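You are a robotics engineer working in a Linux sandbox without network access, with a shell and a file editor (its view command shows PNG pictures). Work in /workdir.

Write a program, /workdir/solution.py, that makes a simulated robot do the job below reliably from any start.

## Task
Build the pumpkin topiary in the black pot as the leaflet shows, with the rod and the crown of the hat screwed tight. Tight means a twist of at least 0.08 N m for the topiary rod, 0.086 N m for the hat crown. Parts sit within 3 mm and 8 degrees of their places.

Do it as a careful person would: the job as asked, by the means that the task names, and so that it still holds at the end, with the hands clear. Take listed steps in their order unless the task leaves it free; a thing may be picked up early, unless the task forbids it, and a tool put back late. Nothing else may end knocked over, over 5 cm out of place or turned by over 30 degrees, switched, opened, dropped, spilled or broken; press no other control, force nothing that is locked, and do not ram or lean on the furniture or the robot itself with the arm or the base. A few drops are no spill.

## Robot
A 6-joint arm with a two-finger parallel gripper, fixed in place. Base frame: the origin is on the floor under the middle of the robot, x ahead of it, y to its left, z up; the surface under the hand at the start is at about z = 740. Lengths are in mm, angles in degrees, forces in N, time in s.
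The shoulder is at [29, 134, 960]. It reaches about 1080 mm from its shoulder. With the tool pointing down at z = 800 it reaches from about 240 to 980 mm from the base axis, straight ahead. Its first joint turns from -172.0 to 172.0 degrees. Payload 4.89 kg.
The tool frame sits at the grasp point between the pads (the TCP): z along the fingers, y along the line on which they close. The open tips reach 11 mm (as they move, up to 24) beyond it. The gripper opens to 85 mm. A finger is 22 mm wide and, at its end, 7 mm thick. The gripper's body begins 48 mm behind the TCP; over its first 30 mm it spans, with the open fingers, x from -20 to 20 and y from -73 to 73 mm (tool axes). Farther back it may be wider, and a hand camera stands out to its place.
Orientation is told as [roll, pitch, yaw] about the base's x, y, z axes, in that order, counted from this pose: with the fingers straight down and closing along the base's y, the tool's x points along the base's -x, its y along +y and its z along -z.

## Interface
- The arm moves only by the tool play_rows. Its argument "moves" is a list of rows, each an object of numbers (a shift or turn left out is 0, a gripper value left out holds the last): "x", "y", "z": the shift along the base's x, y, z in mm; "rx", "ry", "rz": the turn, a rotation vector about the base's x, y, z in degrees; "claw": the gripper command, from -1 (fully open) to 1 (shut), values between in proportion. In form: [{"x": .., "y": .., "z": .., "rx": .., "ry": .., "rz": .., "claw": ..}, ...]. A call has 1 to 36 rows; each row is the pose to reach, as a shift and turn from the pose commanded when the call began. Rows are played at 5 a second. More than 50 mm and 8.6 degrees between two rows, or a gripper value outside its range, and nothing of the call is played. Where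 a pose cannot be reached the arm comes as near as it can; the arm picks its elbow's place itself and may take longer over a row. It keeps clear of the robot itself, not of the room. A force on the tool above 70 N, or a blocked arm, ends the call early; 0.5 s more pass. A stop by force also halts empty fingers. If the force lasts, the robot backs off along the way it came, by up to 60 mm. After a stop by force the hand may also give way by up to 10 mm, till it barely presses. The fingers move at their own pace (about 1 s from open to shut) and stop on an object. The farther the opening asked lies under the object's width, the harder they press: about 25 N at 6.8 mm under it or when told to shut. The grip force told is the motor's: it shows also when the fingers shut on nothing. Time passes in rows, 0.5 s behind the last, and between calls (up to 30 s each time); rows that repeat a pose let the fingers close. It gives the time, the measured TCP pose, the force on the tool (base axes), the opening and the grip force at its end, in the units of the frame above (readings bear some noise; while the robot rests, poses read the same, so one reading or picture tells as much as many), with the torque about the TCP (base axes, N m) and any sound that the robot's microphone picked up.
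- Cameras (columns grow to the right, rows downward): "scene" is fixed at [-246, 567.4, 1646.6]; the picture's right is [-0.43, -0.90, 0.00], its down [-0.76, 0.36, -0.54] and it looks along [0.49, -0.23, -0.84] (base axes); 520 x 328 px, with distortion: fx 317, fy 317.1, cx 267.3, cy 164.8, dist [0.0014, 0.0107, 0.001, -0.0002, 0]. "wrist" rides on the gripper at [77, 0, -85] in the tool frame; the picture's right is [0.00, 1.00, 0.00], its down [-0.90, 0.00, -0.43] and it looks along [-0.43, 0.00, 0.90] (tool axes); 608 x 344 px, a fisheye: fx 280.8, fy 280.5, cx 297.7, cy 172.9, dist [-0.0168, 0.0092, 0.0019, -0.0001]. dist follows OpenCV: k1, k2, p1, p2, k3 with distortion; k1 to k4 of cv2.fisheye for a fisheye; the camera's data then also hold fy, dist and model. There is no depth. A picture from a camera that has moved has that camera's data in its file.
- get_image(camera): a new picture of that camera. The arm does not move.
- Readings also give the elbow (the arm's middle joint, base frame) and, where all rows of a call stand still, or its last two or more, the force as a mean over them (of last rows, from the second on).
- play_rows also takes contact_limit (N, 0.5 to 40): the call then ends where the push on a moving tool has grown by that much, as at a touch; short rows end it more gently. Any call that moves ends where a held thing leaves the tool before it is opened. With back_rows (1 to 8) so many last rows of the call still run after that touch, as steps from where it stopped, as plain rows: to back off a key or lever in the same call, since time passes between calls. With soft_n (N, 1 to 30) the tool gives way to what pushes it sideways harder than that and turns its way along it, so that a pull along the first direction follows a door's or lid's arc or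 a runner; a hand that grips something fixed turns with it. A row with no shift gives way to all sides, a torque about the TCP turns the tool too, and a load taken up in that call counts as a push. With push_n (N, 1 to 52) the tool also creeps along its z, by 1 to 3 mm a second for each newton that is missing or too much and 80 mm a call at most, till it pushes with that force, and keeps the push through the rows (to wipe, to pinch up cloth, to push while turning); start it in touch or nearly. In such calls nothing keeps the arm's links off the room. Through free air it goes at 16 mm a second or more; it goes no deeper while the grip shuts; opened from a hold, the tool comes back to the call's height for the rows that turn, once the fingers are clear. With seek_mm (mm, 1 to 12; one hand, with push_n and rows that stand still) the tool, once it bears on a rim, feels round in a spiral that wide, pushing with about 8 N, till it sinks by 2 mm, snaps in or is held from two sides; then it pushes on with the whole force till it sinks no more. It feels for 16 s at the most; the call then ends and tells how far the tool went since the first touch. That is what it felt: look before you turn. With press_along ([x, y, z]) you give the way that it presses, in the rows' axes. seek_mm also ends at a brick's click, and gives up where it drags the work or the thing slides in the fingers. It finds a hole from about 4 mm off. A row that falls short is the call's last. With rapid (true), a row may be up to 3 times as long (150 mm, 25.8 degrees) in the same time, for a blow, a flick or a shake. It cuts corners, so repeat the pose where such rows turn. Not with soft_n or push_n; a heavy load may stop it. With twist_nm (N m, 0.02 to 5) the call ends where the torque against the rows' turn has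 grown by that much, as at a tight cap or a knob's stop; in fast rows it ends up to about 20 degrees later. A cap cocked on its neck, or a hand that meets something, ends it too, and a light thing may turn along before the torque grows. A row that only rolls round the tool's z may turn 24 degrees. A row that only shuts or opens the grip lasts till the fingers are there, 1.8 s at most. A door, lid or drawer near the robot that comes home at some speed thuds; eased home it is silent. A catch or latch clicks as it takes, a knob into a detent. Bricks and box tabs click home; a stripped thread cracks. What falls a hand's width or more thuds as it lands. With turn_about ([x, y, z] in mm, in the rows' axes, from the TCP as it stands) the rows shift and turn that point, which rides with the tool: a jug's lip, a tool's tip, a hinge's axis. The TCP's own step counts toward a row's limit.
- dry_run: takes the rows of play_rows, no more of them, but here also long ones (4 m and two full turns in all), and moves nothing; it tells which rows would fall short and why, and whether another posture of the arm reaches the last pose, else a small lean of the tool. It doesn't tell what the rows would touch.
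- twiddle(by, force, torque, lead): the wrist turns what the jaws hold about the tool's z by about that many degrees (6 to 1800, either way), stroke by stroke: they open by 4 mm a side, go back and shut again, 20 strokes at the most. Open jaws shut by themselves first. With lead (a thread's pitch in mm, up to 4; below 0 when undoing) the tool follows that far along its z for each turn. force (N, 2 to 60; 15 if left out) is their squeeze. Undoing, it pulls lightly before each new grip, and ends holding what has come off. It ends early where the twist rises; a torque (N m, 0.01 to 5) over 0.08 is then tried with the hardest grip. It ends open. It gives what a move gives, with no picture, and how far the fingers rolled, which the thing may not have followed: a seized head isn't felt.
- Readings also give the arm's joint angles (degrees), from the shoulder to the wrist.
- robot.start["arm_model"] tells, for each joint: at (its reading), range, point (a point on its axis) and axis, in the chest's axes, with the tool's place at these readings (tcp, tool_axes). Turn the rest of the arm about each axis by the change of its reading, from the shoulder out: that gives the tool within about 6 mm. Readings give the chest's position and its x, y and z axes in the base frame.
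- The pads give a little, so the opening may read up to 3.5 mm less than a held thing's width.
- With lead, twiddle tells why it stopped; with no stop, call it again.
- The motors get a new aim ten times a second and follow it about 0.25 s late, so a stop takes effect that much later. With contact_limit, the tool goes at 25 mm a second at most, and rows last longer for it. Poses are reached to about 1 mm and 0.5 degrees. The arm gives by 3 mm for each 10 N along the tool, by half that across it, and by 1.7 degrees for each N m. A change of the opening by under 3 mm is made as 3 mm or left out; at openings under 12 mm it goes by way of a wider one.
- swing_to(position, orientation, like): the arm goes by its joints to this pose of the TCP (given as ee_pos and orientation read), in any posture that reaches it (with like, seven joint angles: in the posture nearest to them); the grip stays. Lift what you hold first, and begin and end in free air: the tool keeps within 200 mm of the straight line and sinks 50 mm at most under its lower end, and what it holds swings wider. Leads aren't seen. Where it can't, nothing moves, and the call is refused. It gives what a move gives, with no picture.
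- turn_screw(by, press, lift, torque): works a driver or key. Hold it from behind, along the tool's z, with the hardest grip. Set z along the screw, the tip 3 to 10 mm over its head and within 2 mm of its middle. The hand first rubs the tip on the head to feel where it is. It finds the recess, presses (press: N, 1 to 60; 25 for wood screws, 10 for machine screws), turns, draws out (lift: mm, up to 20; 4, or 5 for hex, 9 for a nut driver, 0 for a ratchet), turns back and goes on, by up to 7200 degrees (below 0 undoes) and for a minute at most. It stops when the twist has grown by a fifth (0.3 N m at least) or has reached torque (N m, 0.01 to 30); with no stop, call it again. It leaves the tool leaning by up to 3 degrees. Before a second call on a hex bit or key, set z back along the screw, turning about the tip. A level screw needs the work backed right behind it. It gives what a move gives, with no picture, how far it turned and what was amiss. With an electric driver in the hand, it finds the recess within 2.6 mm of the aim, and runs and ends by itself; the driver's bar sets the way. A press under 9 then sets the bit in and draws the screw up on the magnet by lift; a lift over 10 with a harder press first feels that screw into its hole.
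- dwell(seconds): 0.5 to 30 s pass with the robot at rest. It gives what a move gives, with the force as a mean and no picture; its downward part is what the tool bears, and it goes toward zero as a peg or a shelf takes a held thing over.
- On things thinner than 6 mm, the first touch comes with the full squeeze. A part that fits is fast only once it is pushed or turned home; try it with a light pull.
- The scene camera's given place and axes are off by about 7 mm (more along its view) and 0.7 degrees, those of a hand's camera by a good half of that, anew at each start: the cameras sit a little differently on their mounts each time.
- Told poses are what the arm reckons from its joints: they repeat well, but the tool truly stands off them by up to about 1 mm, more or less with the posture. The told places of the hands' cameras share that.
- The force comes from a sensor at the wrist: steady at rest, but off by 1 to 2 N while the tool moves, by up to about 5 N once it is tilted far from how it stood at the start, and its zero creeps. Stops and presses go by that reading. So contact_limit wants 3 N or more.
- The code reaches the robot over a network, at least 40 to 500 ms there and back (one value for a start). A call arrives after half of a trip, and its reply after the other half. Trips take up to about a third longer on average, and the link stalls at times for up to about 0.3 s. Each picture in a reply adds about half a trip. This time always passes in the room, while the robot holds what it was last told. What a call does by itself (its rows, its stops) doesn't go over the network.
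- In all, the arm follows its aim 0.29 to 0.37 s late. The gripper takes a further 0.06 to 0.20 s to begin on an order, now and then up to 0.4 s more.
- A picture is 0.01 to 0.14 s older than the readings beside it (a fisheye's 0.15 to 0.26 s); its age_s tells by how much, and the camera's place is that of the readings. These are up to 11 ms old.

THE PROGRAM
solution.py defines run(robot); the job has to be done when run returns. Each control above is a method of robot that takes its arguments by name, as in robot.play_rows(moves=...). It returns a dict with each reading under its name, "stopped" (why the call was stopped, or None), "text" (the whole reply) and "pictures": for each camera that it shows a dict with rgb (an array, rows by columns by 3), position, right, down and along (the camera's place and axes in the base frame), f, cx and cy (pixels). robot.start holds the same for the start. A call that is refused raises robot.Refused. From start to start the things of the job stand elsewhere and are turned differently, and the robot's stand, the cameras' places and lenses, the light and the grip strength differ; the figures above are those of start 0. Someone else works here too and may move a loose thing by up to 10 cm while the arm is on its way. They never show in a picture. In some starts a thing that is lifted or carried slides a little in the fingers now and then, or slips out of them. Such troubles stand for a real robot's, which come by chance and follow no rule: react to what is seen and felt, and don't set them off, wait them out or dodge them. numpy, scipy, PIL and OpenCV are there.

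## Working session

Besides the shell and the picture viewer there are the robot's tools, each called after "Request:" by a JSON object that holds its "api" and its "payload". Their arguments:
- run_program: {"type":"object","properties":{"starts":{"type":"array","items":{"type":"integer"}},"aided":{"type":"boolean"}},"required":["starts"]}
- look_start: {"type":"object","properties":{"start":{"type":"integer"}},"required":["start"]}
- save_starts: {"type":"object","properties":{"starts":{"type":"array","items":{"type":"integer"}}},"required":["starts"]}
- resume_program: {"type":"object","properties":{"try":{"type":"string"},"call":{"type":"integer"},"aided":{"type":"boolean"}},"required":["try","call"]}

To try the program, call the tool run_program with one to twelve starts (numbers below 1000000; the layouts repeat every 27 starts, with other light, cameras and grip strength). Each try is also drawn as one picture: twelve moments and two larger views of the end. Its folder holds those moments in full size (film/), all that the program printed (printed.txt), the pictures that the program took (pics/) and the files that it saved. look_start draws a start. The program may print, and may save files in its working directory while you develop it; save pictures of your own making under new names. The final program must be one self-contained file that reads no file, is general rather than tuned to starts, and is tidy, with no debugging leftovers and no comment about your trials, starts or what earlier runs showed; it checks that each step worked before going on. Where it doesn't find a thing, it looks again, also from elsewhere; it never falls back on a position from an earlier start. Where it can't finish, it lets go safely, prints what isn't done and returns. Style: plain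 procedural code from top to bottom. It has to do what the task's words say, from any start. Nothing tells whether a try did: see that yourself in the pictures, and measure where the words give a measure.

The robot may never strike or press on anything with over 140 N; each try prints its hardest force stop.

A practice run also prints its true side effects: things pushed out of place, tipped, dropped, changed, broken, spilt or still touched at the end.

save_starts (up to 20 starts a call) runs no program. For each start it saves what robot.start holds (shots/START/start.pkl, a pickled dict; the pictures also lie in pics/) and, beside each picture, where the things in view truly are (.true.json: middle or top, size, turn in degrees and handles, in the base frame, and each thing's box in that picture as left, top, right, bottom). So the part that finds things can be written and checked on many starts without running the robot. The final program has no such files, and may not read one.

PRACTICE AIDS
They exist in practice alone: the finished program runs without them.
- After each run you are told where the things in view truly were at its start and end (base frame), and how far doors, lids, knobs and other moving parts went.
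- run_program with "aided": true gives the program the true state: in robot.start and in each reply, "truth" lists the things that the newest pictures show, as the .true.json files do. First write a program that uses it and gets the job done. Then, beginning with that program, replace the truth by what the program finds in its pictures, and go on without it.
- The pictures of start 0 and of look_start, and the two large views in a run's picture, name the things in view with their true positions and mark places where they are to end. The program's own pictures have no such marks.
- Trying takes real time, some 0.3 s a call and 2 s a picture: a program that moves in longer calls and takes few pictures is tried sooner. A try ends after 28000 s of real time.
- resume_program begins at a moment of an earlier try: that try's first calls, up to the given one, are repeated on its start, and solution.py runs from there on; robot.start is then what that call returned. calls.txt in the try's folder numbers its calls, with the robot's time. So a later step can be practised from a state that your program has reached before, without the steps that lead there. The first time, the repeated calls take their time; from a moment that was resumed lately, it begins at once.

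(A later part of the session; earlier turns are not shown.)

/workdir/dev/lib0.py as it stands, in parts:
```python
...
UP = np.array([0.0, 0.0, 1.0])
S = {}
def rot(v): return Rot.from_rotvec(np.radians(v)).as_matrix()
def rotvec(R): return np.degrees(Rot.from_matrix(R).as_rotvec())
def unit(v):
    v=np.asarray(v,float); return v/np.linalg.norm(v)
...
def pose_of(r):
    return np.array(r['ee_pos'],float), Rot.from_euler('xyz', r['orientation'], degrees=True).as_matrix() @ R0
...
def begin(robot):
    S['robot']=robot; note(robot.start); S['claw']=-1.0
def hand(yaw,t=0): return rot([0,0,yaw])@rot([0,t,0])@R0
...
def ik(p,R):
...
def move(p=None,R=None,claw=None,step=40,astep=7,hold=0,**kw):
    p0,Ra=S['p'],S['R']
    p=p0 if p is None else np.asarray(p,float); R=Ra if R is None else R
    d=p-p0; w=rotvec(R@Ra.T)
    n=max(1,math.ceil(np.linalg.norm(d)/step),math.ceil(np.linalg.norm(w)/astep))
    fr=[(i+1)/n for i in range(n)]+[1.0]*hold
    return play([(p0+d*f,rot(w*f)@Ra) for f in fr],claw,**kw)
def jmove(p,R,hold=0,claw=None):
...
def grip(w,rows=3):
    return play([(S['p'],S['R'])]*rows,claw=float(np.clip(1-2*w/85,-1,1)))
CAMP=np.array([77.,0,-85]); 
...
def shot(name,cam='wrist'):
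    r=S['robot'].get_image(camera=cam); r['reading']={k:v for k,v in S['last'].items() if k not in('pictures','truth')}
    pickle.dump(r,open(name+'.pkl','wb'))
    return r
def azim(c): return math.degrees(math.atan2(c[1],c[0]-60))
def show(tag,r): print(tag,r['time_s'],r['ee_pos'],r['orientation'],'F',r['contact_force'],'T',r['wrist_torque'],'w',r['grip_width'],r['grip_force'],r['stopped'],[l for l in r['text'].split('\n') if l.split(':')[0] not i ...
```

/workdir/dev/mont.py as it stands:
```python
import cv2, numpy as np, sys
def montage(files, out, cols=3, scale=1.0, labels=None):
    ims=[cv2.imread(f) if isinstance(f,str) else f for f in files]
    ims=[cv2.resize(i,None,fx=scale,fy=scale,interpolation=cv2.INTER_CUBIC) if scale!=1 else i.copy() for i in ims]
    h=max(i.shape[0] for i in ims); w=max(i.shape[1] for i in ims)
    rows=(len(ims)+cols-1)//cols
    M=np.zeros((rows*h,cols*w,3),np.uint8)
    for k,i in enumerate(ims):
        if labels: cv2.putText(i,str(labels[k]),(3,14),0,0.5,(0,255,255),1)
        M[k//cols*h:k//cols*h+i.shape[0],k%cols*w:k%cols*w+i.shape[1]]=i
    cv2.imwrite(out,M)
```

Request:
{"api": "run_program", "payload": {"starts": [8], "aided": true}}

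```text
start 8: the program ran to its end; ended at 281 s after 68 calls; force stops 0; side effects: none; picture: runs/006_start8/film.png
truly, at the start (base frame, mm): topiary pot middle [363.0, 326.0, 780.0], turned 93.0 degrees; leaf collar middle [288.0, 754.0, 745.0], turned 110.0 degrees; large bored pumpkin middle [-31.0, 451.0, 763.0], turned 82.0 degrees; spacer bead middle [57.0, 590.0, 761.0], turned -34.0 degrees; medium bored pumpkin middle [81.0, 409.0, 766.0], turned 99.0 degrees; spacer bead middle [173.0, 491.0, 761.0], turned -93.0 degrees; small bored pumpkin middle [501.0, 221.0, 783.0], turned -47.0 degrees; hat brim middle [241.0, 612.0, 757.0], turned -56.0 degrees; candy corn pick middle [648.0, 60.0, 751.0], turned -131.0 degrees; candy corn pick middle [511.0, 93.0, 776.0], turned -47.0 degrees; topiary rod middle [625.0, 206.0, 841.0], turned -47.0 degrees; hat crown middle [439.0, 163.0, 795.0], turned -47.0 degrees; topiary fittings board middle [532.0, 187.0, 753.0], turned -47.0 degrees; topiary leaflet middle [560.0, 582.0, 873.0], turned -46.0 degrees
truly, at the end (base frame, mm): topiary pot middle [363.0, 326.0, 780.0], turned 90.0 degrees; leaf collar middle [288.0, 754.0, 745.0], turned 110.0 degrees; large bored pumpkin middle [-31.0, 451.0, 763.0], turned 82.0 degrees; spacer bead middle [57.0, 590.0, 761.0], turned -34.0 degrees; medium bored pumpkin middle [81.0, 409.0, 766.0], turned 99.0 degrees; spacer bead middle [173.0, 491.0, 761.0], turned -93.0 degrees; small bored pumpkin middle [501.0, 221.0, 783.0], turned -47.0 degrees; hat brim middle [241.0, 612.0, 757.0], turned -56.0 degrees; candy corn pick middle [648.0, 60.0, 751.0], turned -131.0 degrees; candy corn pick middle [511.0, 93.0, 776.0], turned -47.0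 degrees; topiary rod middle [363.0, 326.0, 908.0], turned -76.0 degrees; hat crown middle [439.0, 163.0, 795.0], turned -47.0 degrees; topiary fittings board middle [532.0, 187.0, 753.0], turned -47.0 degrees; topiary leaflet middle [560.0, 582.0, 873.0], turned -46.0 degrees; topiary parts board middle [166.0, 571.0, 746.0], turned -44.0 degrees
grip 97.4 [624.7, 205.3, 910.2] [-0.4, 0.3, 20.3] F [0.4, -0.6, 0.9] T [0.07, 0.06, -0.01] w 14.1 26.8 None []
lift 100.0 [624.6, 206.2, 949.5] [-0.4, 0.3, 20.3] F [-0.1, -0.4, 0.1] T [0.05, -0.02, -0.02] w 14.1 26.6 None []
d 102.5 [624.5, 206.2, 949.3] [-0.4, 0.3, 20.3] F [0.0, -0.6, -0.2] T [0.07, 0.0, -0.01] w 14.1 26.9 None []
!! stopped in row 7: the force on the tool changed by as much as was asked; the commanded pose now lies on the row's line, as far along as the tool got ["stopped in row 7: the force on the tool changed by as much as was asked; the commanded pose now lies on the row's line, as far along as the tool got"]
touch 112.6 [363.3, 326.5, 986.3] [0.4, -0.1, 46.8] F [0.3, -0.3, 1.1] T [0.03, 0.05, 0.01] w 14.1 26.8 stopped in row 7: the force on the tool changed by as much as was asked; the commanded pose now lies on the row's line, as far along as the tool got []
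tw 177.5 [364.0, 326.8, 982.2] [0.1, 0.1, -123.5] F [0.4, -0.3, 0.5] T [0.03, 0.05, -0.01] w 21.6 0.1 None []
[{'name': 'topiary pot', 'centre': [363.0, 326.0, 780.0], 'size': [121.0, 122.0, 80.0], 'yaw': 93.0, 'tilt': 0, 'foot_top_z': [740.0, 820.0]}, {'name': 'topiary rod', 'centre': [363.0, 326.0, 912.0], 'size': [14.0, 14.0, 194.0], 'yaw': -9.0, 'tilt': 0, 'foot_top_z': [815.0, 1009.0]}]
tw 240.6 [363.6, 326.3, 980.2] [0.3, -0.6, -123.4] F [0.3, -0.7, 0.1] T [0.1, 0.03, -0.02] w 21.6 0.1 None []
[{'name': 'topiary pot', 'centre': [363.0, 326.0, 780.0], 'size': [121.0, 122.0, 80.0], 'yaw': 93.0, 'tilt': 0, 'foot_top_z': [740.0, 820.0]}, {'name': 'topiary rod', 'centre': [363.0, 326.0, 909.0], 'size': [14.0, 14.0, 194.0], 'yaw': 172.0, 'tilt': 0, 'foot_top_z': [812.0, 1006.0]}]
tw 278.1 [364.1, 326.1, 980.1] [-0.1, -0.1, 26.4] F [0.4, -1.1, 1.1] T [0.16, 0.04, -0.01] w 21.6 0.0 the twist at the wrist rose to the torque asked for []
[{'name': 'topiary pot', 'centre': [363.0, 326.0, 780.0], 'size': [121.0, 122.0, 80.0], 'yaw': 90.0, 'tilt': 0, 'foot_top_z': [740.0, 820.0]}, {'name': 'topiary rod', 'centre': [363.0, 326.0, 908.0], 'size': [14.0, 14.0, 194.0], 'yaw': -76.0, 'tilt': 0, 'foot_top_z': [811.0, 1005.0]}]
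```

```bash
cd /workdir; cat > dev/v.py <<'E'
import sys,pickle,cv2,numpy as np
sys.path.insert(0,'/workdir/dev')
from mont import montage
def load(run,n):
    r=pickle.load(open(f'{run}/{n}.pkl','rb')); return list(r['pictures'].values())[0]['rgb'][:,:,::-1]
if __name__=='__main__':
    run=sys.argv[1]; cols=int(sys.argv[2]); sc=float(sys.argv[3]); crop=eval(sys.argv[4])
    ims=[load(run,n) for n in sys.argv[5:]]
    if crop: ims=[i[crop[1]:crop[3],crop[0]:crop[2]] for i in ims]
    montage(ims,'/workdir/dev/m1.png',cols,sc,sys.argv[5:])
E
python3 - <<'E'
import pickle
for i in range(3):
    print(pickle.load(open(f'/workdir/runs/006_start8/rod_tw{i}.pkl','rb'))['reading'])
E
python3 dev/v.py runs/006_start8 5 2.2 "(220,95,380,255)" small_0 crown_0 pick1_0 pick2_0 rod_0 small_1 crown_1 pick1_1 pick2_1 rod_1; cp dev/m1.png dev/m2.png;  python3 dev/v.py runs/006_start8 3 1 None rod_pre rod_held rod_up rod_above rod_touch rod_tw2
```

```text
{'stopped': None, 'text': 'time_s: 177.5\nee_pos: [364.0, 326.8, 982.2]\norientation: [0.1, 0.1, -123.5]\ncontact_force: [0.4, -0.3, 0.5]\nmean force: [0.26, -0.18, 0.33]\nwrist_torque: [0.03, 0.05, -0.01]\ngrip_width: 21.6\ngrip_force: 0.1\njoint angles: [29.6, -4.4, 0.0, 118.4, 114.1, 90.1, 153.1]\nelbow: [27.8, -10.0, 1384.1]\nchest position: [0.0, 0.1, 959.7]\nchest axes: [[1.0, 0.0, 0.0], [0.0, 1.0, 0.0], [0.0, 0.0, 1.0]]\nfingers rolled: 1070.0\nstrokes: 7', 'time_s': 177.5, 'ee_pos': [364.0, 326.8, 982.2], 'orientation': [0.1, 0.1, -123.5], 'contact_force': [0.4, -0.3, 0.5], 'mean force': [0.26, -0.18, 0.33], 'wrist_torque': [0.03, 0.05, -0.01], 'grip_width': 21.6, 'grip_force': 0.1, 'joint angles': [29.6, -4.4, 0.0, 118.4, 114.1, 90.1, 153.1], 'elbow': [27.8, -10.0, 1384.1], 'chest position': [0.0, 0.1, 959.7], 'chest axes':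 [[1.0, 0.0, 0.0], [0.0, 1.0, 0.0], [0.0, 0.0, 1.0]], 'fingers rolled': 1070.0, 'strokes': 7}
{'stopped': None, 'text': 'time_s: 240.6\nee_pos: [363.6, 326.3, 980.2]\norientation: [0.3, -0.6, -123.4]\ncontact_force: [0.3, -0.7, 0.1]\nmean force: [0.03, -0.72, 0.15]\nwrist_torque: [0.1, 0.03, -0.02]\ngrip_width: 21.6\ngrip_force: 0.1\njoint angles: [29.8, -4.0, 0.0, 118.3, 113.9, 90.5, 153.3]\nelbow: [31.0, -8.7, 1383.9]\nchest position: [0.0, 0.1, 959.7]\nchest axes: [[1.0, 0.0, 0.0], [0.0, 1.0, 0.0], [0.0, 0.0, 1.0]]\nfingers rolled: 900.0\nstrokes: 6', 'time_s': 240.6, 'ee_pos': [363.6, 326.3, 980.2], 'orientation': [0.3, -0.6, -123.4], 'contact_force': [0.3, -0.7, 0.1], 'mean force': [0.03, -0.72, 0.15], 'wrist_torque': [0.1, 0.03, -0.02], 'grip_width': 21.6, 'grip_force': 0.1, 'joint angles': [29.8, -4.0, 0.0, 118.3, 113.9, 90.5, 153.3], 'elbow': [31.0, -8.7, 1383.9], 'chest position': [0.0, 0.1, 959.7], 'chest axes': [[1.0, 0.0, 0.0], [0.0, 1.0, 0.0], [0.0, 0.0, 1.0]], 'fingers rolled': 900.0, 'strokes': 6}
{'stopped': 'the twist at the wrist rose to the torque asked for', 'text': 'time_s: 278.1\nee_pos: [364.1, 326.1, 980.1]\norientation: [-0.1, -0.1, 26.4]\ncontact_force: [0.4, -1.1, 1.1]\nmean force: [0.38, -1.05, 0.98]\nwrist_torque: [0.16, 0.04, -0.01]\ngrip_width: 21.6\ngrip_force: 0.0\njoint angles: [29.6, -4.3, 0.0, 118.7, 114.5, 90.1, 3.2]\nelbow: [28.9, -10.1, 1384.0]\nchest position: [0.0, 0.1, 959.7]\nchest axes: [[1.0, 0.0, 0.0], [0.0, 1.0, 0.0], [0.0, 0.0, 1.0]]\nfingers rolled: 266.0\nstrokes: 4\nstopped: the twist at the wrist rose to the torque asked for', 'time_s': 278.1, 'ee_pos': [364.1, 326.1, 980.1], 'orientation': [-0.1, -0.1, 26.4], 'contact_force': [0.4, -1.1, 1.1], 'mean force': [0.38, -1.05, 0.98], 'wrist_torque': [0.16, 0.04, -0.01], 'grip_width':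 21.6, 'grip_force': 0.0, 'joint angles': [29.6, -4.3, 0.0, 118.7, 114.5, 90.1, 3.2], 'elbow': [28.9, -10.1, 1384.0], 'chest position': [0.0, 0.1, 959.7], 'chest axes': [[1.0, 0.0, 0.0], [0.0, 1.0, 0.0], [0.0, 0.0, 1.0]], 'fingers rolled': 266.0, 'strokes': 4}
```

View /workdir/dev/m2.png

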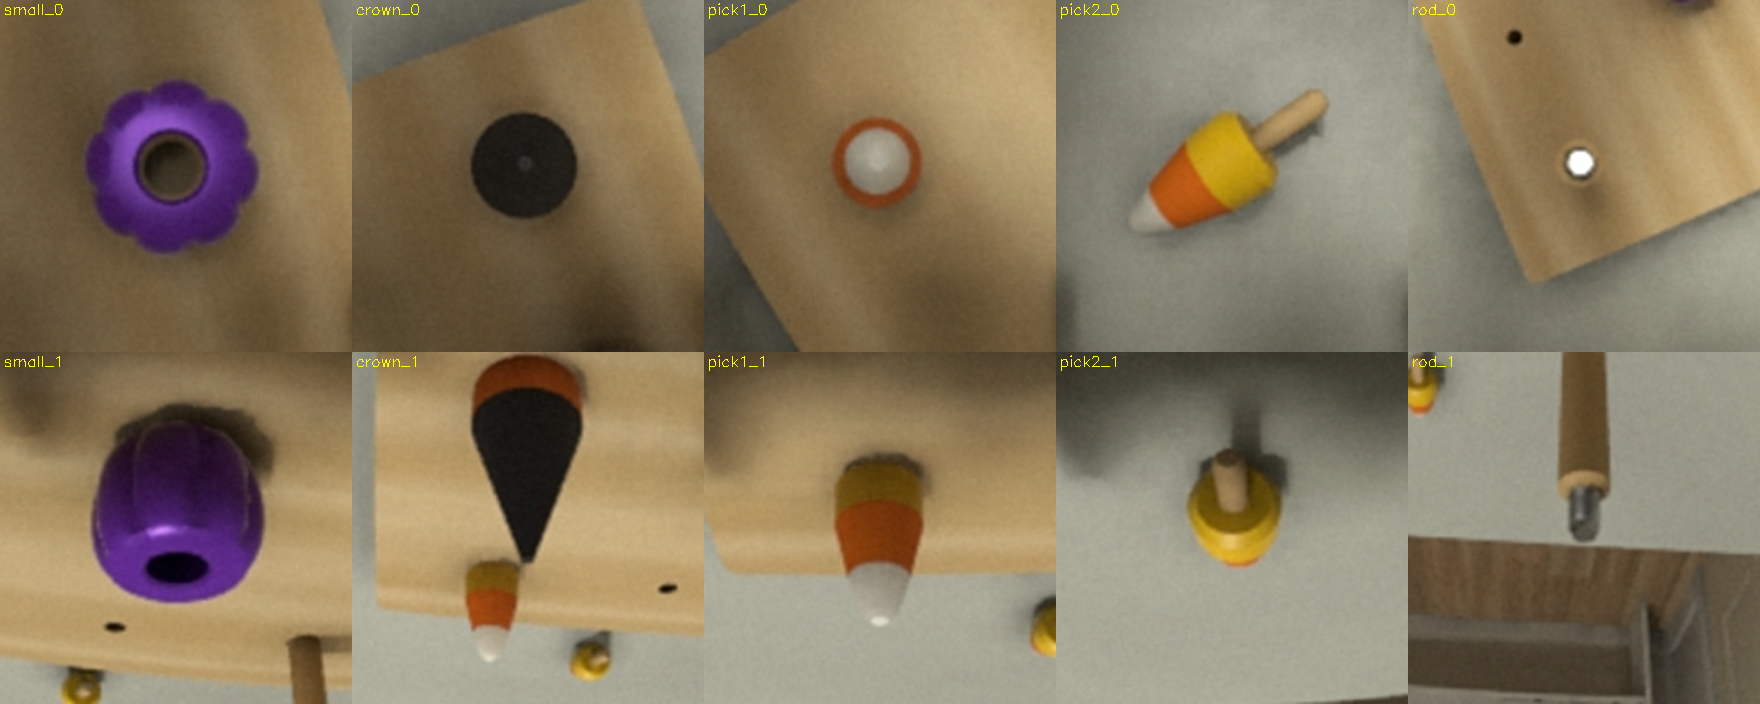

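View /workdir/dev/m1.png

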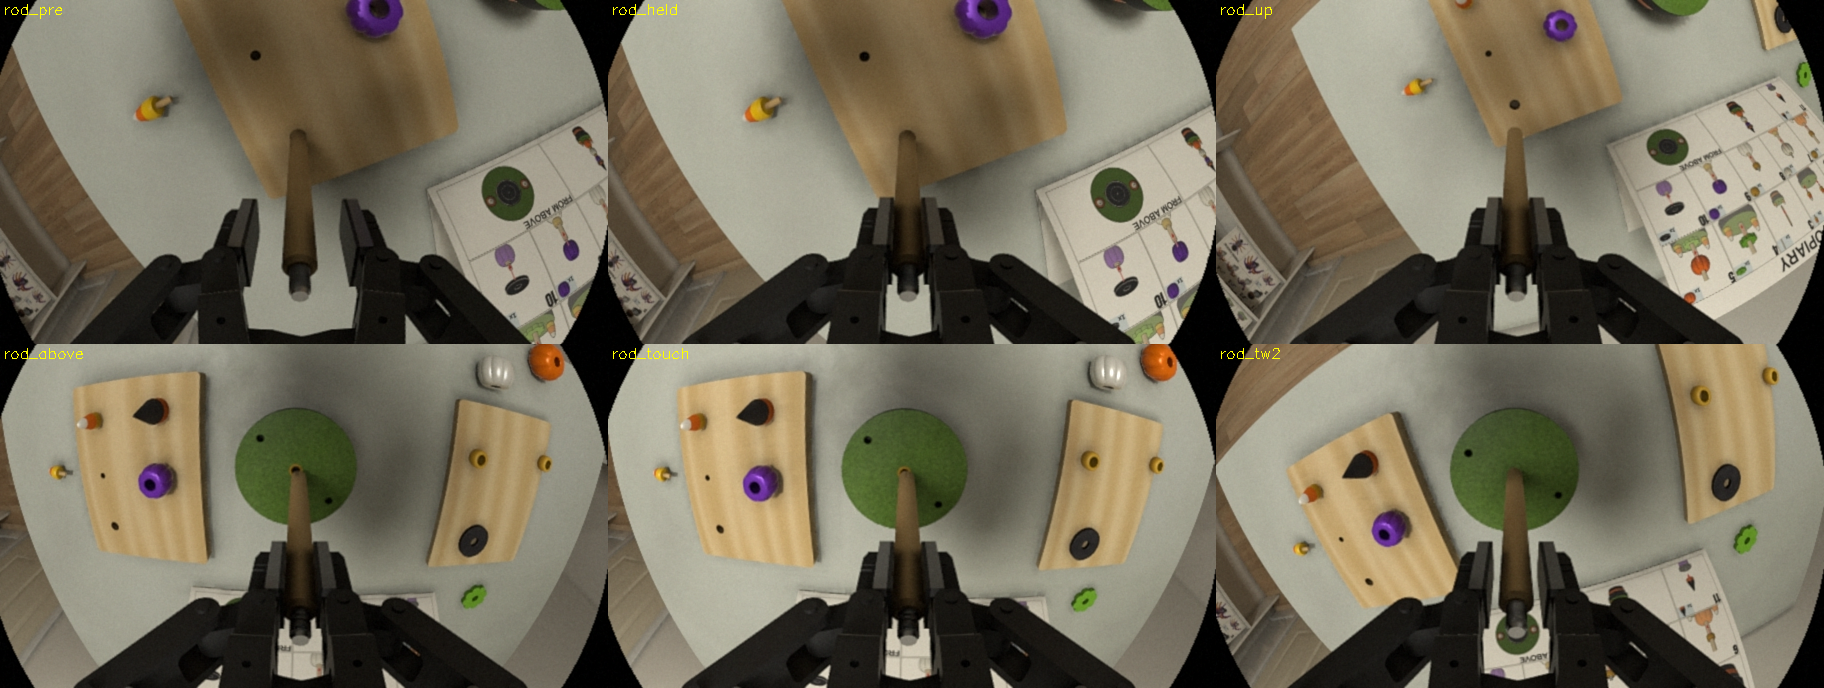

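```bash
cd /workdir; cat >> dev/lib0.py <<'E'
def over(c,R,z=1030):
    move([S['p'][0],S['p'][1],max(z,S['p'][2])]); jmove([c[0],c[1],z],R); return move(c,R,hold=2)
def ext(w): return 11+0.93*(math.sqrt(57.15**2-(37.6-(85-w)/2)**2)-43.0)
def tru(*names):
    print('   ',[(t['name'][:9],t['centre'],t['yaw'],t['tilt']) for t in S['robot'].get_image(camera='scene')['truth'] if any(n in t['name'] for n in names)])
E
cat dev/lib0.py > solution.py; cat >> solution.py <<'E'
def thread(name,c,d,h,gz,yaw,seat,off,t=-33):
    c=np.array(c,float); R=hand(yaw,t)
    # tool-frame place of the part's middle
    low=ext(d)*math.cos(math.radians(t))+11*abs(math.sin(math.radians(t)))
    zt=c[2]-h/2+gz+low
    # pad point at height of middle
    u=R[:,2]; s=min((zt-c[2])/-u[2],ext(d)-3)
    corner=ext(d)*u+11*R[:,0]*(1 if R[2,0]<0 else -1)
    if h<12: p=np.r_[(c-corner)[:2]-unit(u[:2])*2,zt]
    else: p=np.r_[(c-s*u)[:2],zt]
    grip(min(85,d+18)); over(p+[0,0,50],R,1080); move(p,step=15,hold=2); shot(name+'_pre'); show('grip',grip(0,6)); shot(name+'_held')
    rel=S['R'].T@(c-S['p']); print(rel)
    move(p+[0,0,40],step=10); move([p[0],p[1],1080]); tru(name)
    R=hand(46.8+60,t); top=np.array([363,326,1005+h/2+5.])+R@np.array([0,1,0])*0+np.array([off[0],off[1],0])
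    p=top-R@rel; jmove([p[0],p[1],1080],R); move(p,step=15,hold=2); shot(name+'_top'); tru(name,'rod','pot')
    for dz in (18,10,10):
        show('dn',move(S['p']-[0,0,dz],step=2,contact_limit=5)); tru(name,'rod','pot')
    shot(name+'_in')
    show('dn',move(np.r_[S['p'][:2],seat+h/2-(R@rel)[2]-3],step=5,contact_limit=5)); tru(name,'rod','pot'); shot(name+'_seat'); shot(name+'_seats','scene')
    grip(d+10); move(S['p']-unit(np.r_[R[:2,2],0])*45+[0,0,20],step=10);tru(name,'rod','pot')
def run(robot):
    begin(robot)
    move(S['p']+[0,0,60])
    c=np.array([-298.5,751.4,1446.8]); a=robot.get_image(camera='scene')['pictures']['scene']['along']
    for k,y in enumerate((60,150)):
        jmove(c+a*400+[0,0,-40],hand(y,0),hold=2); shot('hand%d'%k,'scene')
    thread('collar',(288,754,745),56,10,1.0,110,820,(0,0))
    thread('large',(-31,451,763),60,46,12,150,830,(2,0))
E
```

```text
(no output)
```

Request:
{"api": "resume_program", "payload": {"try": "runs/006_start8", "call": 68, "aided": true}}

```text
start 8: the program ran to its end; ended at 391 s after 66 calls; force stops 0; side effects: topiary large on the floor; picture: runs/007_start8/film.png
truly, at the start (base frame, mm): topiary pot middle [363.0, 326.0, 780.0], turned 93.0 degrees; leaf collar middle [288.0, 754.0, 745.0], turned 110.0 degrees; large bored pumpkin middle [-31.0, 451.0, 763.0], turned 82.0 degrees; spacer bead middle [57.0, 590.0, 761.0], turned -34.0 degrees; medium bored pumpkin middle [81.0, 409.0, 766.0], turned 99.0 degrees; spacer bead middle [173.0, 491.0, 761.0], turned -93.0 degrees; small bored pumpkin middle [501.0, 221.0, 783.0], turned -47.0 degrees; hat brim middle [241.0, 612.0, 757.0], turned -56.0 degrees; candy corn pick middle [648.0, 60.0, 751.0], turned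 -131.0 degrees; candy corn pick middle [511.0, 93.0, 776.0], turned -47.0 degrees; topiary rod middle [625.0, 206.0, 841.0], turned -47.0 degrees; hat crown middle [439.0, 163.0, 795.0], turned -47.0 degrees; topiary fittings board middle [532.0, 187.0, 753.0], turned -47.0 degrees; topiary leaflet middle [560.0, 582.0, 873.0], turned -46.0 degrees
truly, at the end (base frame, mm): topiary pot middle [363.0, 326.0, 780.0], turned 90.0 degrees; leaf collar middle [363.0, 326.0, 825.0], turned 107.0 degrees; spacer bead middle [57.0, 590.0, 761.0], turned -34.0 degrees; medium bored pumpkin middle [81.0, 409.0, 766.0], turned 99.0 degrees; spacer bead middle [173.0, 491.0, 761.0], turned -93.0 degrees; small bored pumpkin middle [501.0, 221.0, 783.0], turned -47.0 degrees; hat brim middle [241.0, 612.0, 757.0], turned -56.0 degrees; candy corn pick middle [648.0, 60.0, 751.0], turned -131.0 degrees; candy corn pick middle [511.0, 93.0, 776.0], turned -47.0 degrees; topiary rod middle [363.0, 326.0, 908.0], turned -76.0 degrees; hat crown middle [439.0, 163.0, 795.0], turned -47.0 degrees; topiary parts board middle [166.0, 571.0, 746.0], turned -44.0 degrees
pose now lies on the row's line, as far along as the tool got []
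    [('topiary p', [363.0, 326.0, 780.0], 90.0, 0), ('leaf coll', [363.0, 326.0, 874.0], 107.0, 0), ('topiary r', [363.0, 326.0, 908.0], -76.0, 0)]
    [('topiary p', [363.0, 326.0, 780.0], 90.0, 0), ('leaf coll', [363.0, 326.0, 825.0], 107.0, 0), ('topiary r', [363.0, 326.0, 908.0], -76.0, 0)]
!! None ["out of reach, approached as far as the arm can: row 9 (row 9: the arm would meet the robot's body; short by 34.0 mm and 3.0 degrees)"]
grip 357.3 [-24.8, 447.6, 774.0] [-0.6, -33.1, 150.4] F [0.7, 0.2, 2.1] T [-0.1, -0.02, 0.04] w 60.1 27.1 None []
[ 0.0842233   0.24307999 13.07416607]
!! None ["out of reach, approached as far as the arm can: row 7 (row 7: the arm would meet the robot's body; short by 20.0 mm and 0.0 degrees)"]
    [('large bor', [-31.0, 451.0, 1049.0], 82.0, 180)]
!! None ["out of reach, approached as far as the arm can: row 1 (row 1: the arm would meet the robot's body; short by 39.0 mm and 4.0 degrees)"]
!! None ["out of reach, approached as far as the arm can: row 1 (row 1: the arm would meet the robot's body; short by 15.0 mm and 0.0 degrees)"]
    [('topiary p', [363.0, 326.0, 780.0], 90.0, 0), ('large bor', [-31.0, 451.0, 1049.0], 82.0, 180), ('topiary r', [363.0, 326.0, 908.0], -76.0, 0)]
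dn 369.1 [-24.6, 448.1, 1042.1] [-0.1, -33.1, 150.0] F [1.6, 0.1, 1.8] T [-0.13, 0.05, 0.06] w 60.1 26.4 None []
    [('topiary p', [363.0, 326.0, 780.0], 90.0, 0), ('large bor', [-31.0, 451.0, 1031.0], 82.0, 180), ('topiary r', [363.0, 326.0, 908.0], -76.0, 0)]
dn 371.7 [-24.5, 448.3, 1031.4] [-0.1, -33.1, 150.0] F [0.7, -0.6, 1.4] T [-0.02, -0.05, -0.01] w 60.1 27.1 None []
    [('topiary p', [363.0, 326.0, 780.0], 90.0, 0), ('large bor', [-31.0, 451.0, 1020.0], 82.0, 180), ('topiary r', [363.0, 326.0, 908.0], -76.0, 0)]
dn 374.3 [-24.8, 448.0, 1022.0] [-0.1, -33.1, 150.0] F [1.3, -0.2, 1.9] T [-0.1, 0.01, 0.06] w 60.1 26.7 None []
    [('topiary p', [363.0, 326.0, 780.0], 90.0, 0), ('large bor', [-31.0, 451.0, 1011.0], 82.0, 180), ('topiary r', [363.0, 326.0, 908.0], -76.0, 0)]
dn 384.2 [-25.0, 448.1, 861.0] [-0.1, -33.1, 150.0] F [1.2, -0.6, 1.5] T [-0.03, 0.05, 0.0] w 60.1 26.3 None []
    [('topiary p', [363.0, 326.0, 780.0], 90.0, 0), ('large bor', [-31.0, 451.0, 850.0], 82.0, 180), ('topiary r', [363.0, 326.0, 908.0], -76.0, 0)]
    [('topiary p', [363.0, 326.0, 780.0], 90.0, 0), ('large bor', [-83.0, 290.0, 23.0], -36.0, 180), ('topiary r', [363.0, 326.0, 908.0], -76.0, 0)]
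```

```bash
cd /workdir; head -22 runs/007_start8/printed.txt | cut -c1-220; python3 dev/v.py runs/007_start8 3 1.1 None hand0 hand1 collar_seats collar_pre collar_held collar_top collar_in collar_seat large_held
```

```text
grip 307.7 [289.1, 750.4, 764.0] [-0.6, -33.0, 110.5] F [-0.6, -1.2, 2.2] T [-0.02, -0.12, -0.05] w 56.1 26.5 None []
[ 7.19704835 -0.04210049 17.98251158]
    [('leaf coll', [286.0, 754.0, 1061.0], 110.0, 0)]
    [('topiary p', [363.0, 326.0, 780.0], 90.0, 0), ('leaf coll', [363.0, 326.0, 1015.0], 107.0, 0), ('topiary r', [363.0, 326.0, 908.0], -76.0, 0)]
dn 322.8 [364.7, 322.0, 1016.5] [0.0, -32.9, 106.8] F [-0.5, -0.9, 2.1] T [-0.08, -0.11, -0.07] w 56.1 26.5 None []
    [('topiary p', [363.0, 326.0, 780.0], 90.0, 0), ('leaf coll', [363.0, 326.0, 997.0], 107.0, 0), ('topiary r', [363.0, 326.0, 908.0], -76.0, 0)]
dn 325.4 [364.7, 322.2, 1006.0] [0.0, -32.9, 106.8] F [-0.6, -0.9, 2.1] T [-0.08, -0.1, -0.06] w 56.1 26.2 None []
    [('topiary p', [363.0, 326.0, 780.0], 90.0, 0), ('leaf coll', [363.0, 326.0, 987.0], 107.0, 0), ('topiary r', [363.0, 326.0, 908.0], -76.0, 0)]
dn 328.0 [364.9, 322.1, 996.7] [0.0, -32.9, 106.8] F [-0.5, -1.2, 1.8] T [0.0, -0.11, -0.07] w 56.1 26.7 None []
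    [('topiary p', [363.0, 326.0, 780.0], 90.0, 0), ('leaf coll', [363.0, 326.0, 977.0], 107.0, 0), ('topiary r', [363.0, 326.0, 908.0], -76.0, 0)]
!! stopped in row 2: the force on the tool changed by as much as was asked; the commanded pose now lies on the row's line, as far along as the tool got ["stopped in row 2: the force on the tool changed by as much as was 
dn 335.7 [364.9, 322.2, 893.1] [-0.1, -32.9, 106.8] F [-0.9, -1.5, 3.0] T [0.04, -0.16, -0.11] w 56.1 26.3 stopped in row 2: the force on the tool changed by as much as was asked; the commanded pose now lies on the row's
    [('topiary p', [363.0, 326.0, 780.0], 90.0, 0), ('leaf coll', [363.0, 326.0, 874.0], 107.0, 0), ('topiary r', [363.0, 326.0, 908.0], -76.0, 0)]
    [('topiary p', [363.0, 326.0, 780.0], 90.0, 0), ('leaf coll', [363.0, 326.0, 825.0], 107.0, 0), ('topiary r', [363.0, 326.0, 908.0], -76.0, 0)]
!! None ["out of reach, approached as far as the arm can: row 9 (row 9: the arm would meet the robot's body; short by 34.0 mm and 3.0 degrees)"]
grip 357.3 [-24.8, 447.6, 774.0] [-0.6, -33.1, 150.4] F [0.7, 0.2, 2.1] T [-0.1, -0.02, 0.04] w 60.1 27.1 None []
[ 0.0842233   0.24307999 13.07416607]
!! None ["out of reach, approached as far as the arm can: row 7 (row 7: the arm would meet the robot's body; short by 20.0 mm and 0.0 degrees)"]
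    [('large bor', [-31.0, 451.0, 1049.0], 82.0, 180)]
!! None ["out of reach, approached as far as the arm can: row 1 (row 1: the arm would meet the robot's body; short by 39.0 mm and 4.0 degrees)"]
!! None ["out of reach, approached as far as the arm can: row 1 (row 1: the arm would meet the robot's body; short by 15.0 mm and 0.0 degrees)"]
    [('topiary p', [363.0, 326.0, 780.0], 90.0, 0), ('large bor', [-31.0, 451.0, 1049.0], 82.0, 180), ('topiary r', [363.0, 326.0, 908.0], -76.0, 0)]
```

View /workdir/dev/m1.png

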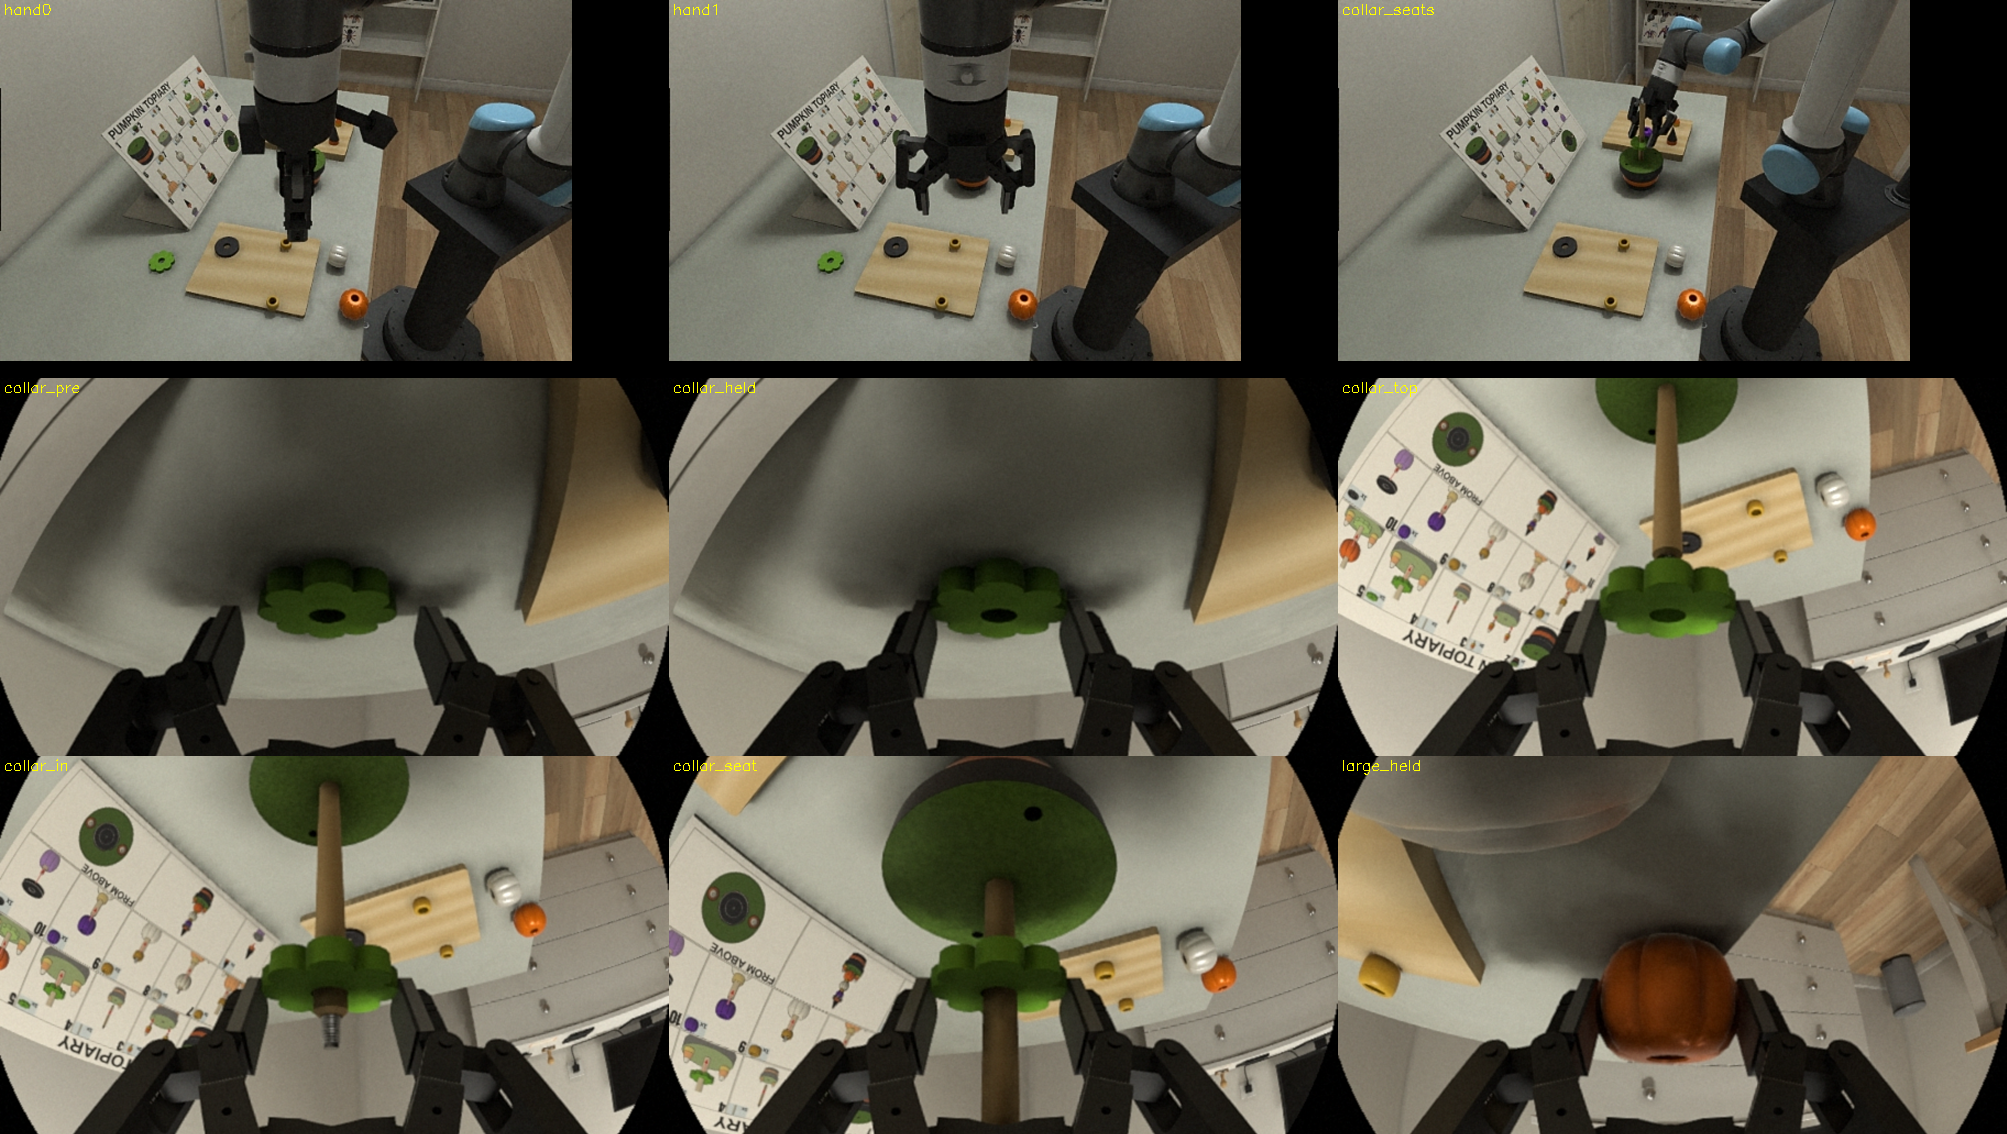

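```bash
cd /workdir; cat dev/lib0.py > solution.py; cat >> solution.py <<'E'
def run(robot):
    begin(robot)
    P=robot.start['pictures']['scene']; c=P['position']
    for k,(d,g) in enumerate(((330,85),(330,30))):
        a=unit(P['along']+P['down']*-0.25)
        t=c+a*d
        # tool y along the line of sight
        y=a if k==0 else unit(np.cross(a,UP)); z=unit(-UP+y*(y@UP)); 
        if k==1: z=unit(-UP+a*(a@UP))
        R=np.c_[np.cross(y,z),y,z]
        if np.abs(ik(t+z*70,R)[5])>150: R=R@rot([0,0,180])
        print(ik(t+z*70,R))
        grip(g); jmove(t+z*70,R,hold=2); shot('hand%d'%k,'scene')
    jmove([500,400,1080],hand(42),hold=2)
    out=[]
    for z in (775,900,1070):
      for t in (-42,0,45):
        for dy in range(-150,151,30):
            poses=[(np.array([500,400,1080.]),hand(42+dy*f,t*f)) for f in (0.5,1)]
            poses+=[(np.array([60+r*math.cos(.74),r*math.sin(.74),z]),hand(42+dy,t)) for r in range(600,239,-12)]
            rows=[dict(zip(('x','y','z','rx','ry','rz'),map(float,np.r_[p-S['p'],rotvec(R@S['R'].T)]))) for p,R in poses]
            r=robot.dry_run(moves=rows)
            out.append((z,t,dy,poses,r))
    pickle.dump(out,open('dry.pkl','wb'))
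E
```

```text
(no output)
```

Request:
{"api": "run_program", "payload": {"starts": [8]}}

```text
start 8: the program ran to its end; ended at 60 s after 106 calls; force stops 0; side effects: none; picture: runs/008_start8/film.png
truly, at the start (base frame, mm): topiary pot middle [363.0, 326.0, 780.0], turned 93.0 degrees; leaf collar middle [288.0, 754.0, 745.0], turned 110.0 degrees; large bored pumpkin middle [-31.0, 451.0, 763.0], turned 82.0 degrees; spacer bead middle [57.0, 590.0, 761.0], turned -34.0 degrees; medium bored pumpkin middle [81.0, 409.0, 766.0], turned 99.0 degrees; spacer bead middle [173.0, 491.0, 761.0], turned -93.0 degrees; small bored pumpkin middle [501.0, 221.0, 783.0], turned -47.0 degrees; hat brim middle [241.0, 612.0, 757.0], turned -56.0 degrees; candy corn pick middle [648.0, 60.0, 751.0], turned -131.0 degrees; candy corn pick middle [511.0, 93.0, 776.0], turned -47.0 degrees; topiary rod middle [625.0, 206.0, 841.0], turned -47.0 degrees; hat crown middle [439.0, 163.0, 795.0], turned -47.0 degrees; topiary fittings board middle [532.0, 187.0, 753.0], turned -47.0 degrees; topiary leaflet middle [560.0, 582.0, 873.0], turned -46.0 degrees
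truly, at the end (base frame, mm): topiary pot middle [363.0, 326.0, 780.0], turned 93.0 degrees; leaf collar middle [288.0, 754.0, 745.0], turned 110.0 degrees; large bored pumpkin middle [-31.0, 451.0, 763.0], turned 82.0 degrees; spacer bead middle [57.0, 590.0, 761.0], turned -34.0 degrees; medium bored pumpkin middle [81.0, 409.0, 766.0], turned 99.0 degrees; spacer bead middle [173.0, 491.0, 761.0], turned -93.0 degrees; small bored pumpkin middle [501.0, 221.0, 783.0], turned -47.0 degrees; hat brim middle [241.0, 612.0, 757.0], turned -56.0 degrees; candy corn pick middle [648.0, 60.0, 751.0], turned -131.0 degrees; candy corn pick middle [511.0, 93.0, 776.0], turned -47.0 degrees; topiary rod middle [625.0, 206.0, 841.0], turned -47.0 degrees; hat crown middle [439.0, 163.0, 795.0], turned -47.0 degrees; topiary leaflet middle [560.0, 582.0, 873.0], turned -46.0 degrees; topiary fittings board middle [532.0, 187.0, 753.0], turned -47.0 degrees
[80.26151718  7.69018645 75.66569385 94.19283285 64.29289087 23.81248758]
[ 80.26151718   7.69018645  75.66569385  94.19283285  64.29289087
 -66.18751242]
```

```bash
cd /workdir; python3 - <<'E'
import sys,pickle,re; sys.path.insert(0,'dev')
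from lib0 import *
from mont import montage
out=pickle.load(open('runs/008_start8/dry.pkl','rb'))
print(out[3][4])
for z,t,dy,poses,r in out:
    m=re.search(r'row (\d+): ([^;]*)',r['text'])
    if m:
        k=int(m.group(1))-1; p,R=poses[k]; q=ik(p,R)
        print(z,t,dy,600-12*(k-2),m.group(2)[-12:],None if q is None else np.round(q[1:5]).astype(int),end=' | ')
ims=[]
for k in range(2):
    r=pickle.load(open(f'runs/008_start8/hand{k}.pkl','rb')); P=r['pictures']['scene']; p,R=pose_of(r['reading'])
    xs=np.arange(-130,130,.4); zs=np.arange(-260,40,.4); X,Z=np.meshgrid(xs,zs)
    W=p+X[...,None]*R[:,k]+Z[...,None]*R[:,2]-P['position']
    u=W@P['right']/(W@P['along'])*P['f']+P['cx']; v=W@P['down']/(W@P['along'])*P['fy']+P['cy']
    im=cv2.remap(P['rgb'][:,:,::-1],u.astype('f4'),v.astype('f4'),cv2.INTER_CUBIC); im=((im/255.)**.55*255).astype('u1')
    for x in range(-120,130,20): cv2.line(im,(int((x+130)/.4),0),(int((x+130)/.4),750),(0,255,255) if x else (0,0,255),1); cv2.putText(im,str(x),(int((x+130)/.4),745),0,.35,(0,0,255))
    for z in range(-240,40,20): cv2.line(im,(0,int((z+260)/.4)),(650,int((z+260)/.4)),(0,255,255) if z else (0,0,255),1); cv2.putText(im,str(z),(0,int((z+260)/.4)),0,.35,(0,0,255))
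    ims.append(im)
montage(ims,'dev/m1.png',2)
E
```

```text
{'stopped': None, 'text': "would fall short: row 28, 29, 30, 31, 32, 33 (row 28: the arm would meet the robot's body; short by 9.0 mm and 0.0 degrees; another posture of the arm reaches the last pose)", 'would fall short': "row 28, 29, 30, 31, 32, 33 (row 28: the arm would meet the robot's body; short by 9.0 mm and 0.0 degrees; another posture of the arm reaches the last pose)", 'pictures': {}}
775 -42 -60 300 robot's body [ 41 161 225 126] | 775 -42 -30 384 robot's body [ 49 158 247 102] | 775 -42 0 420 robot's body [ 48 158 244  70] | 775 -42 30 396 robot's body [ 34 161 206  49] | 775 -42 60 312 robot's body [  8 160 143  55] | 775 -42 150 324 he shoulder) [ 23 124 105  87] | 775 0 -150 264 robot's body [ -1 161 160  90] | 775 0 -120 264 robot's body [ -1 161 160  90] | 775 0 -90 264 robot's body [ -1 161 160  90] | 775 0 -60 264 robot's body [ -1 161 160  90] | 775 0 -30 264 robot's body [ -1 161 160  90] | 775 0 0 264 robot's body [ -1 161 160  90] | 775 0 30 264 robot's body [ -1 161 160  90] | 775 0 60 264 robot's body [ -1 161 160  90] | 775 0 90 264 robot's body [ -1 161 160  90] | 775 0 120 264 robot's body [ -1 161 160  90] | 775 0 150 288 he shoulder) [  2 157 160  90] | 775 45 -150 408 robot's body [ 37 160 210  46] | 775 45 -120 312 robot's body [ 10 159 141  53] | 775 45 120 300 robot's body [ 45 160 228 130] | 775 45 150 396 robot's body [ 51 156 250 103] | 900 -42 -60 288 robot's body [-11 160 172 126] | 900 -42 -30 372 robot's body [  0 161 202 101] | 900 -42 0 408 robot's body [ -2 161 196  69] | 900 -42 30 372 robot's body [-23 159 144  49] | 900 -42 60 264 robot's body [-36 152  84  61] | 900 -42 150 324 he shoulder) [  8 118  85  87] | 900 0 150 288 he shoulder) [-25 146 121  90] | 900 45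 -150 384 robot's body [-18 160 150  46] | 900 45 -120 276 robot's body [-32 152  86  58] | 900 45 120 288 robot's body [ -8 161 176 130] | 900 45 150 384 robot's body [  6 160 209 103] | 1070 -42 -120 252 robot's body [-19 119  75 125] | 1070 -42 -90 336 robot's body [-17 123 101 132] | 1070 -42 -60 396 robot's body [-18 131 136 126] | 1070 -42 -30 384 robot's body [-32 142 151 102] | 1070 -42 0 288 this posture None | 1070 -42 30 240 this posture None | 1070 -42 150 324 he shoulder) [ -1 101  58  87] | 1070 0 150 288 he shoulder) [-34 124  90  90] | 1070 45 -150 252 robot's body None | 1070 45 60 252 robot's body [-18 119  73 127] | 1070 45 90 324 robot's body [-18 125 100 135] | 1070 45 120 384 robot's body [-20 134 138 129] | 1070 45 150 396 robot's body [-29 143 158 103] | 
```

View /workdir/dev/m1.png

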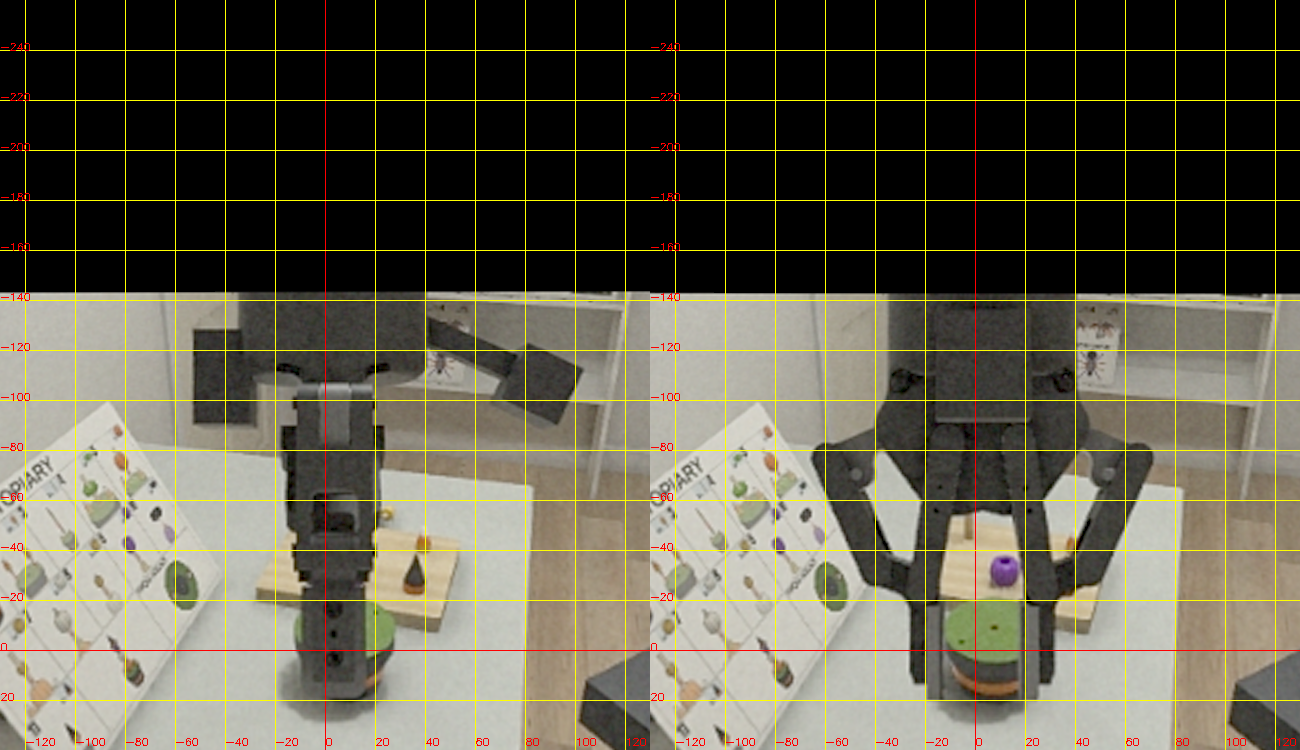

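```bash
cd /workdir; cat dev/lib0.py > solution.py; cat >> solution.py <<'E'
def run(robot):
    begin(robot)
    x=round(robot.start['ee_pos'][0])
    P={425:dict(large=(13,546,775,46),bead=(19,633,749,18),beadf=(191,407,749,18),med=(177,520,772,40)),
       456:dict(large=(-31,451,763,46),bead=(173,491,761,18)),457:dict(large=(-31,451,763,46),bead=(173,491,761,18))}[x]
    for n,c in P.items():
        h=c[3]; c=np.array(c[:3],float); az=azim(c)
        Y={'large':(az-150 if x==425 else az+160),'bead':az+(150 if x==425 else 100),'beadf':az+100,'med':az-60}[n]
        if ik(c,hand(Y,0))[5]>165 or ik(c,hand(Y,0))[5]<-165: Y=az+130
        R=hand(Y,0); cam=np.r_[c[:2],max(c[2]+h/2+55,740+115+(12 if c[2]>755 else 0))]; p=cam-R@CAMP
        over(p,R,950); r=shot(n+'_top'); print([t for t in r['truth'] if np.linalg.norm(np.array(t['centre'])-c)<30])
        R=hand(Y,-45); p=c+[0,0,16]; p[2]=max(p[2],780)
        over(p,R,900); shot(n+'_side')
        move(S['p']+[0,0,100])
E
```

```text
(no output)
```

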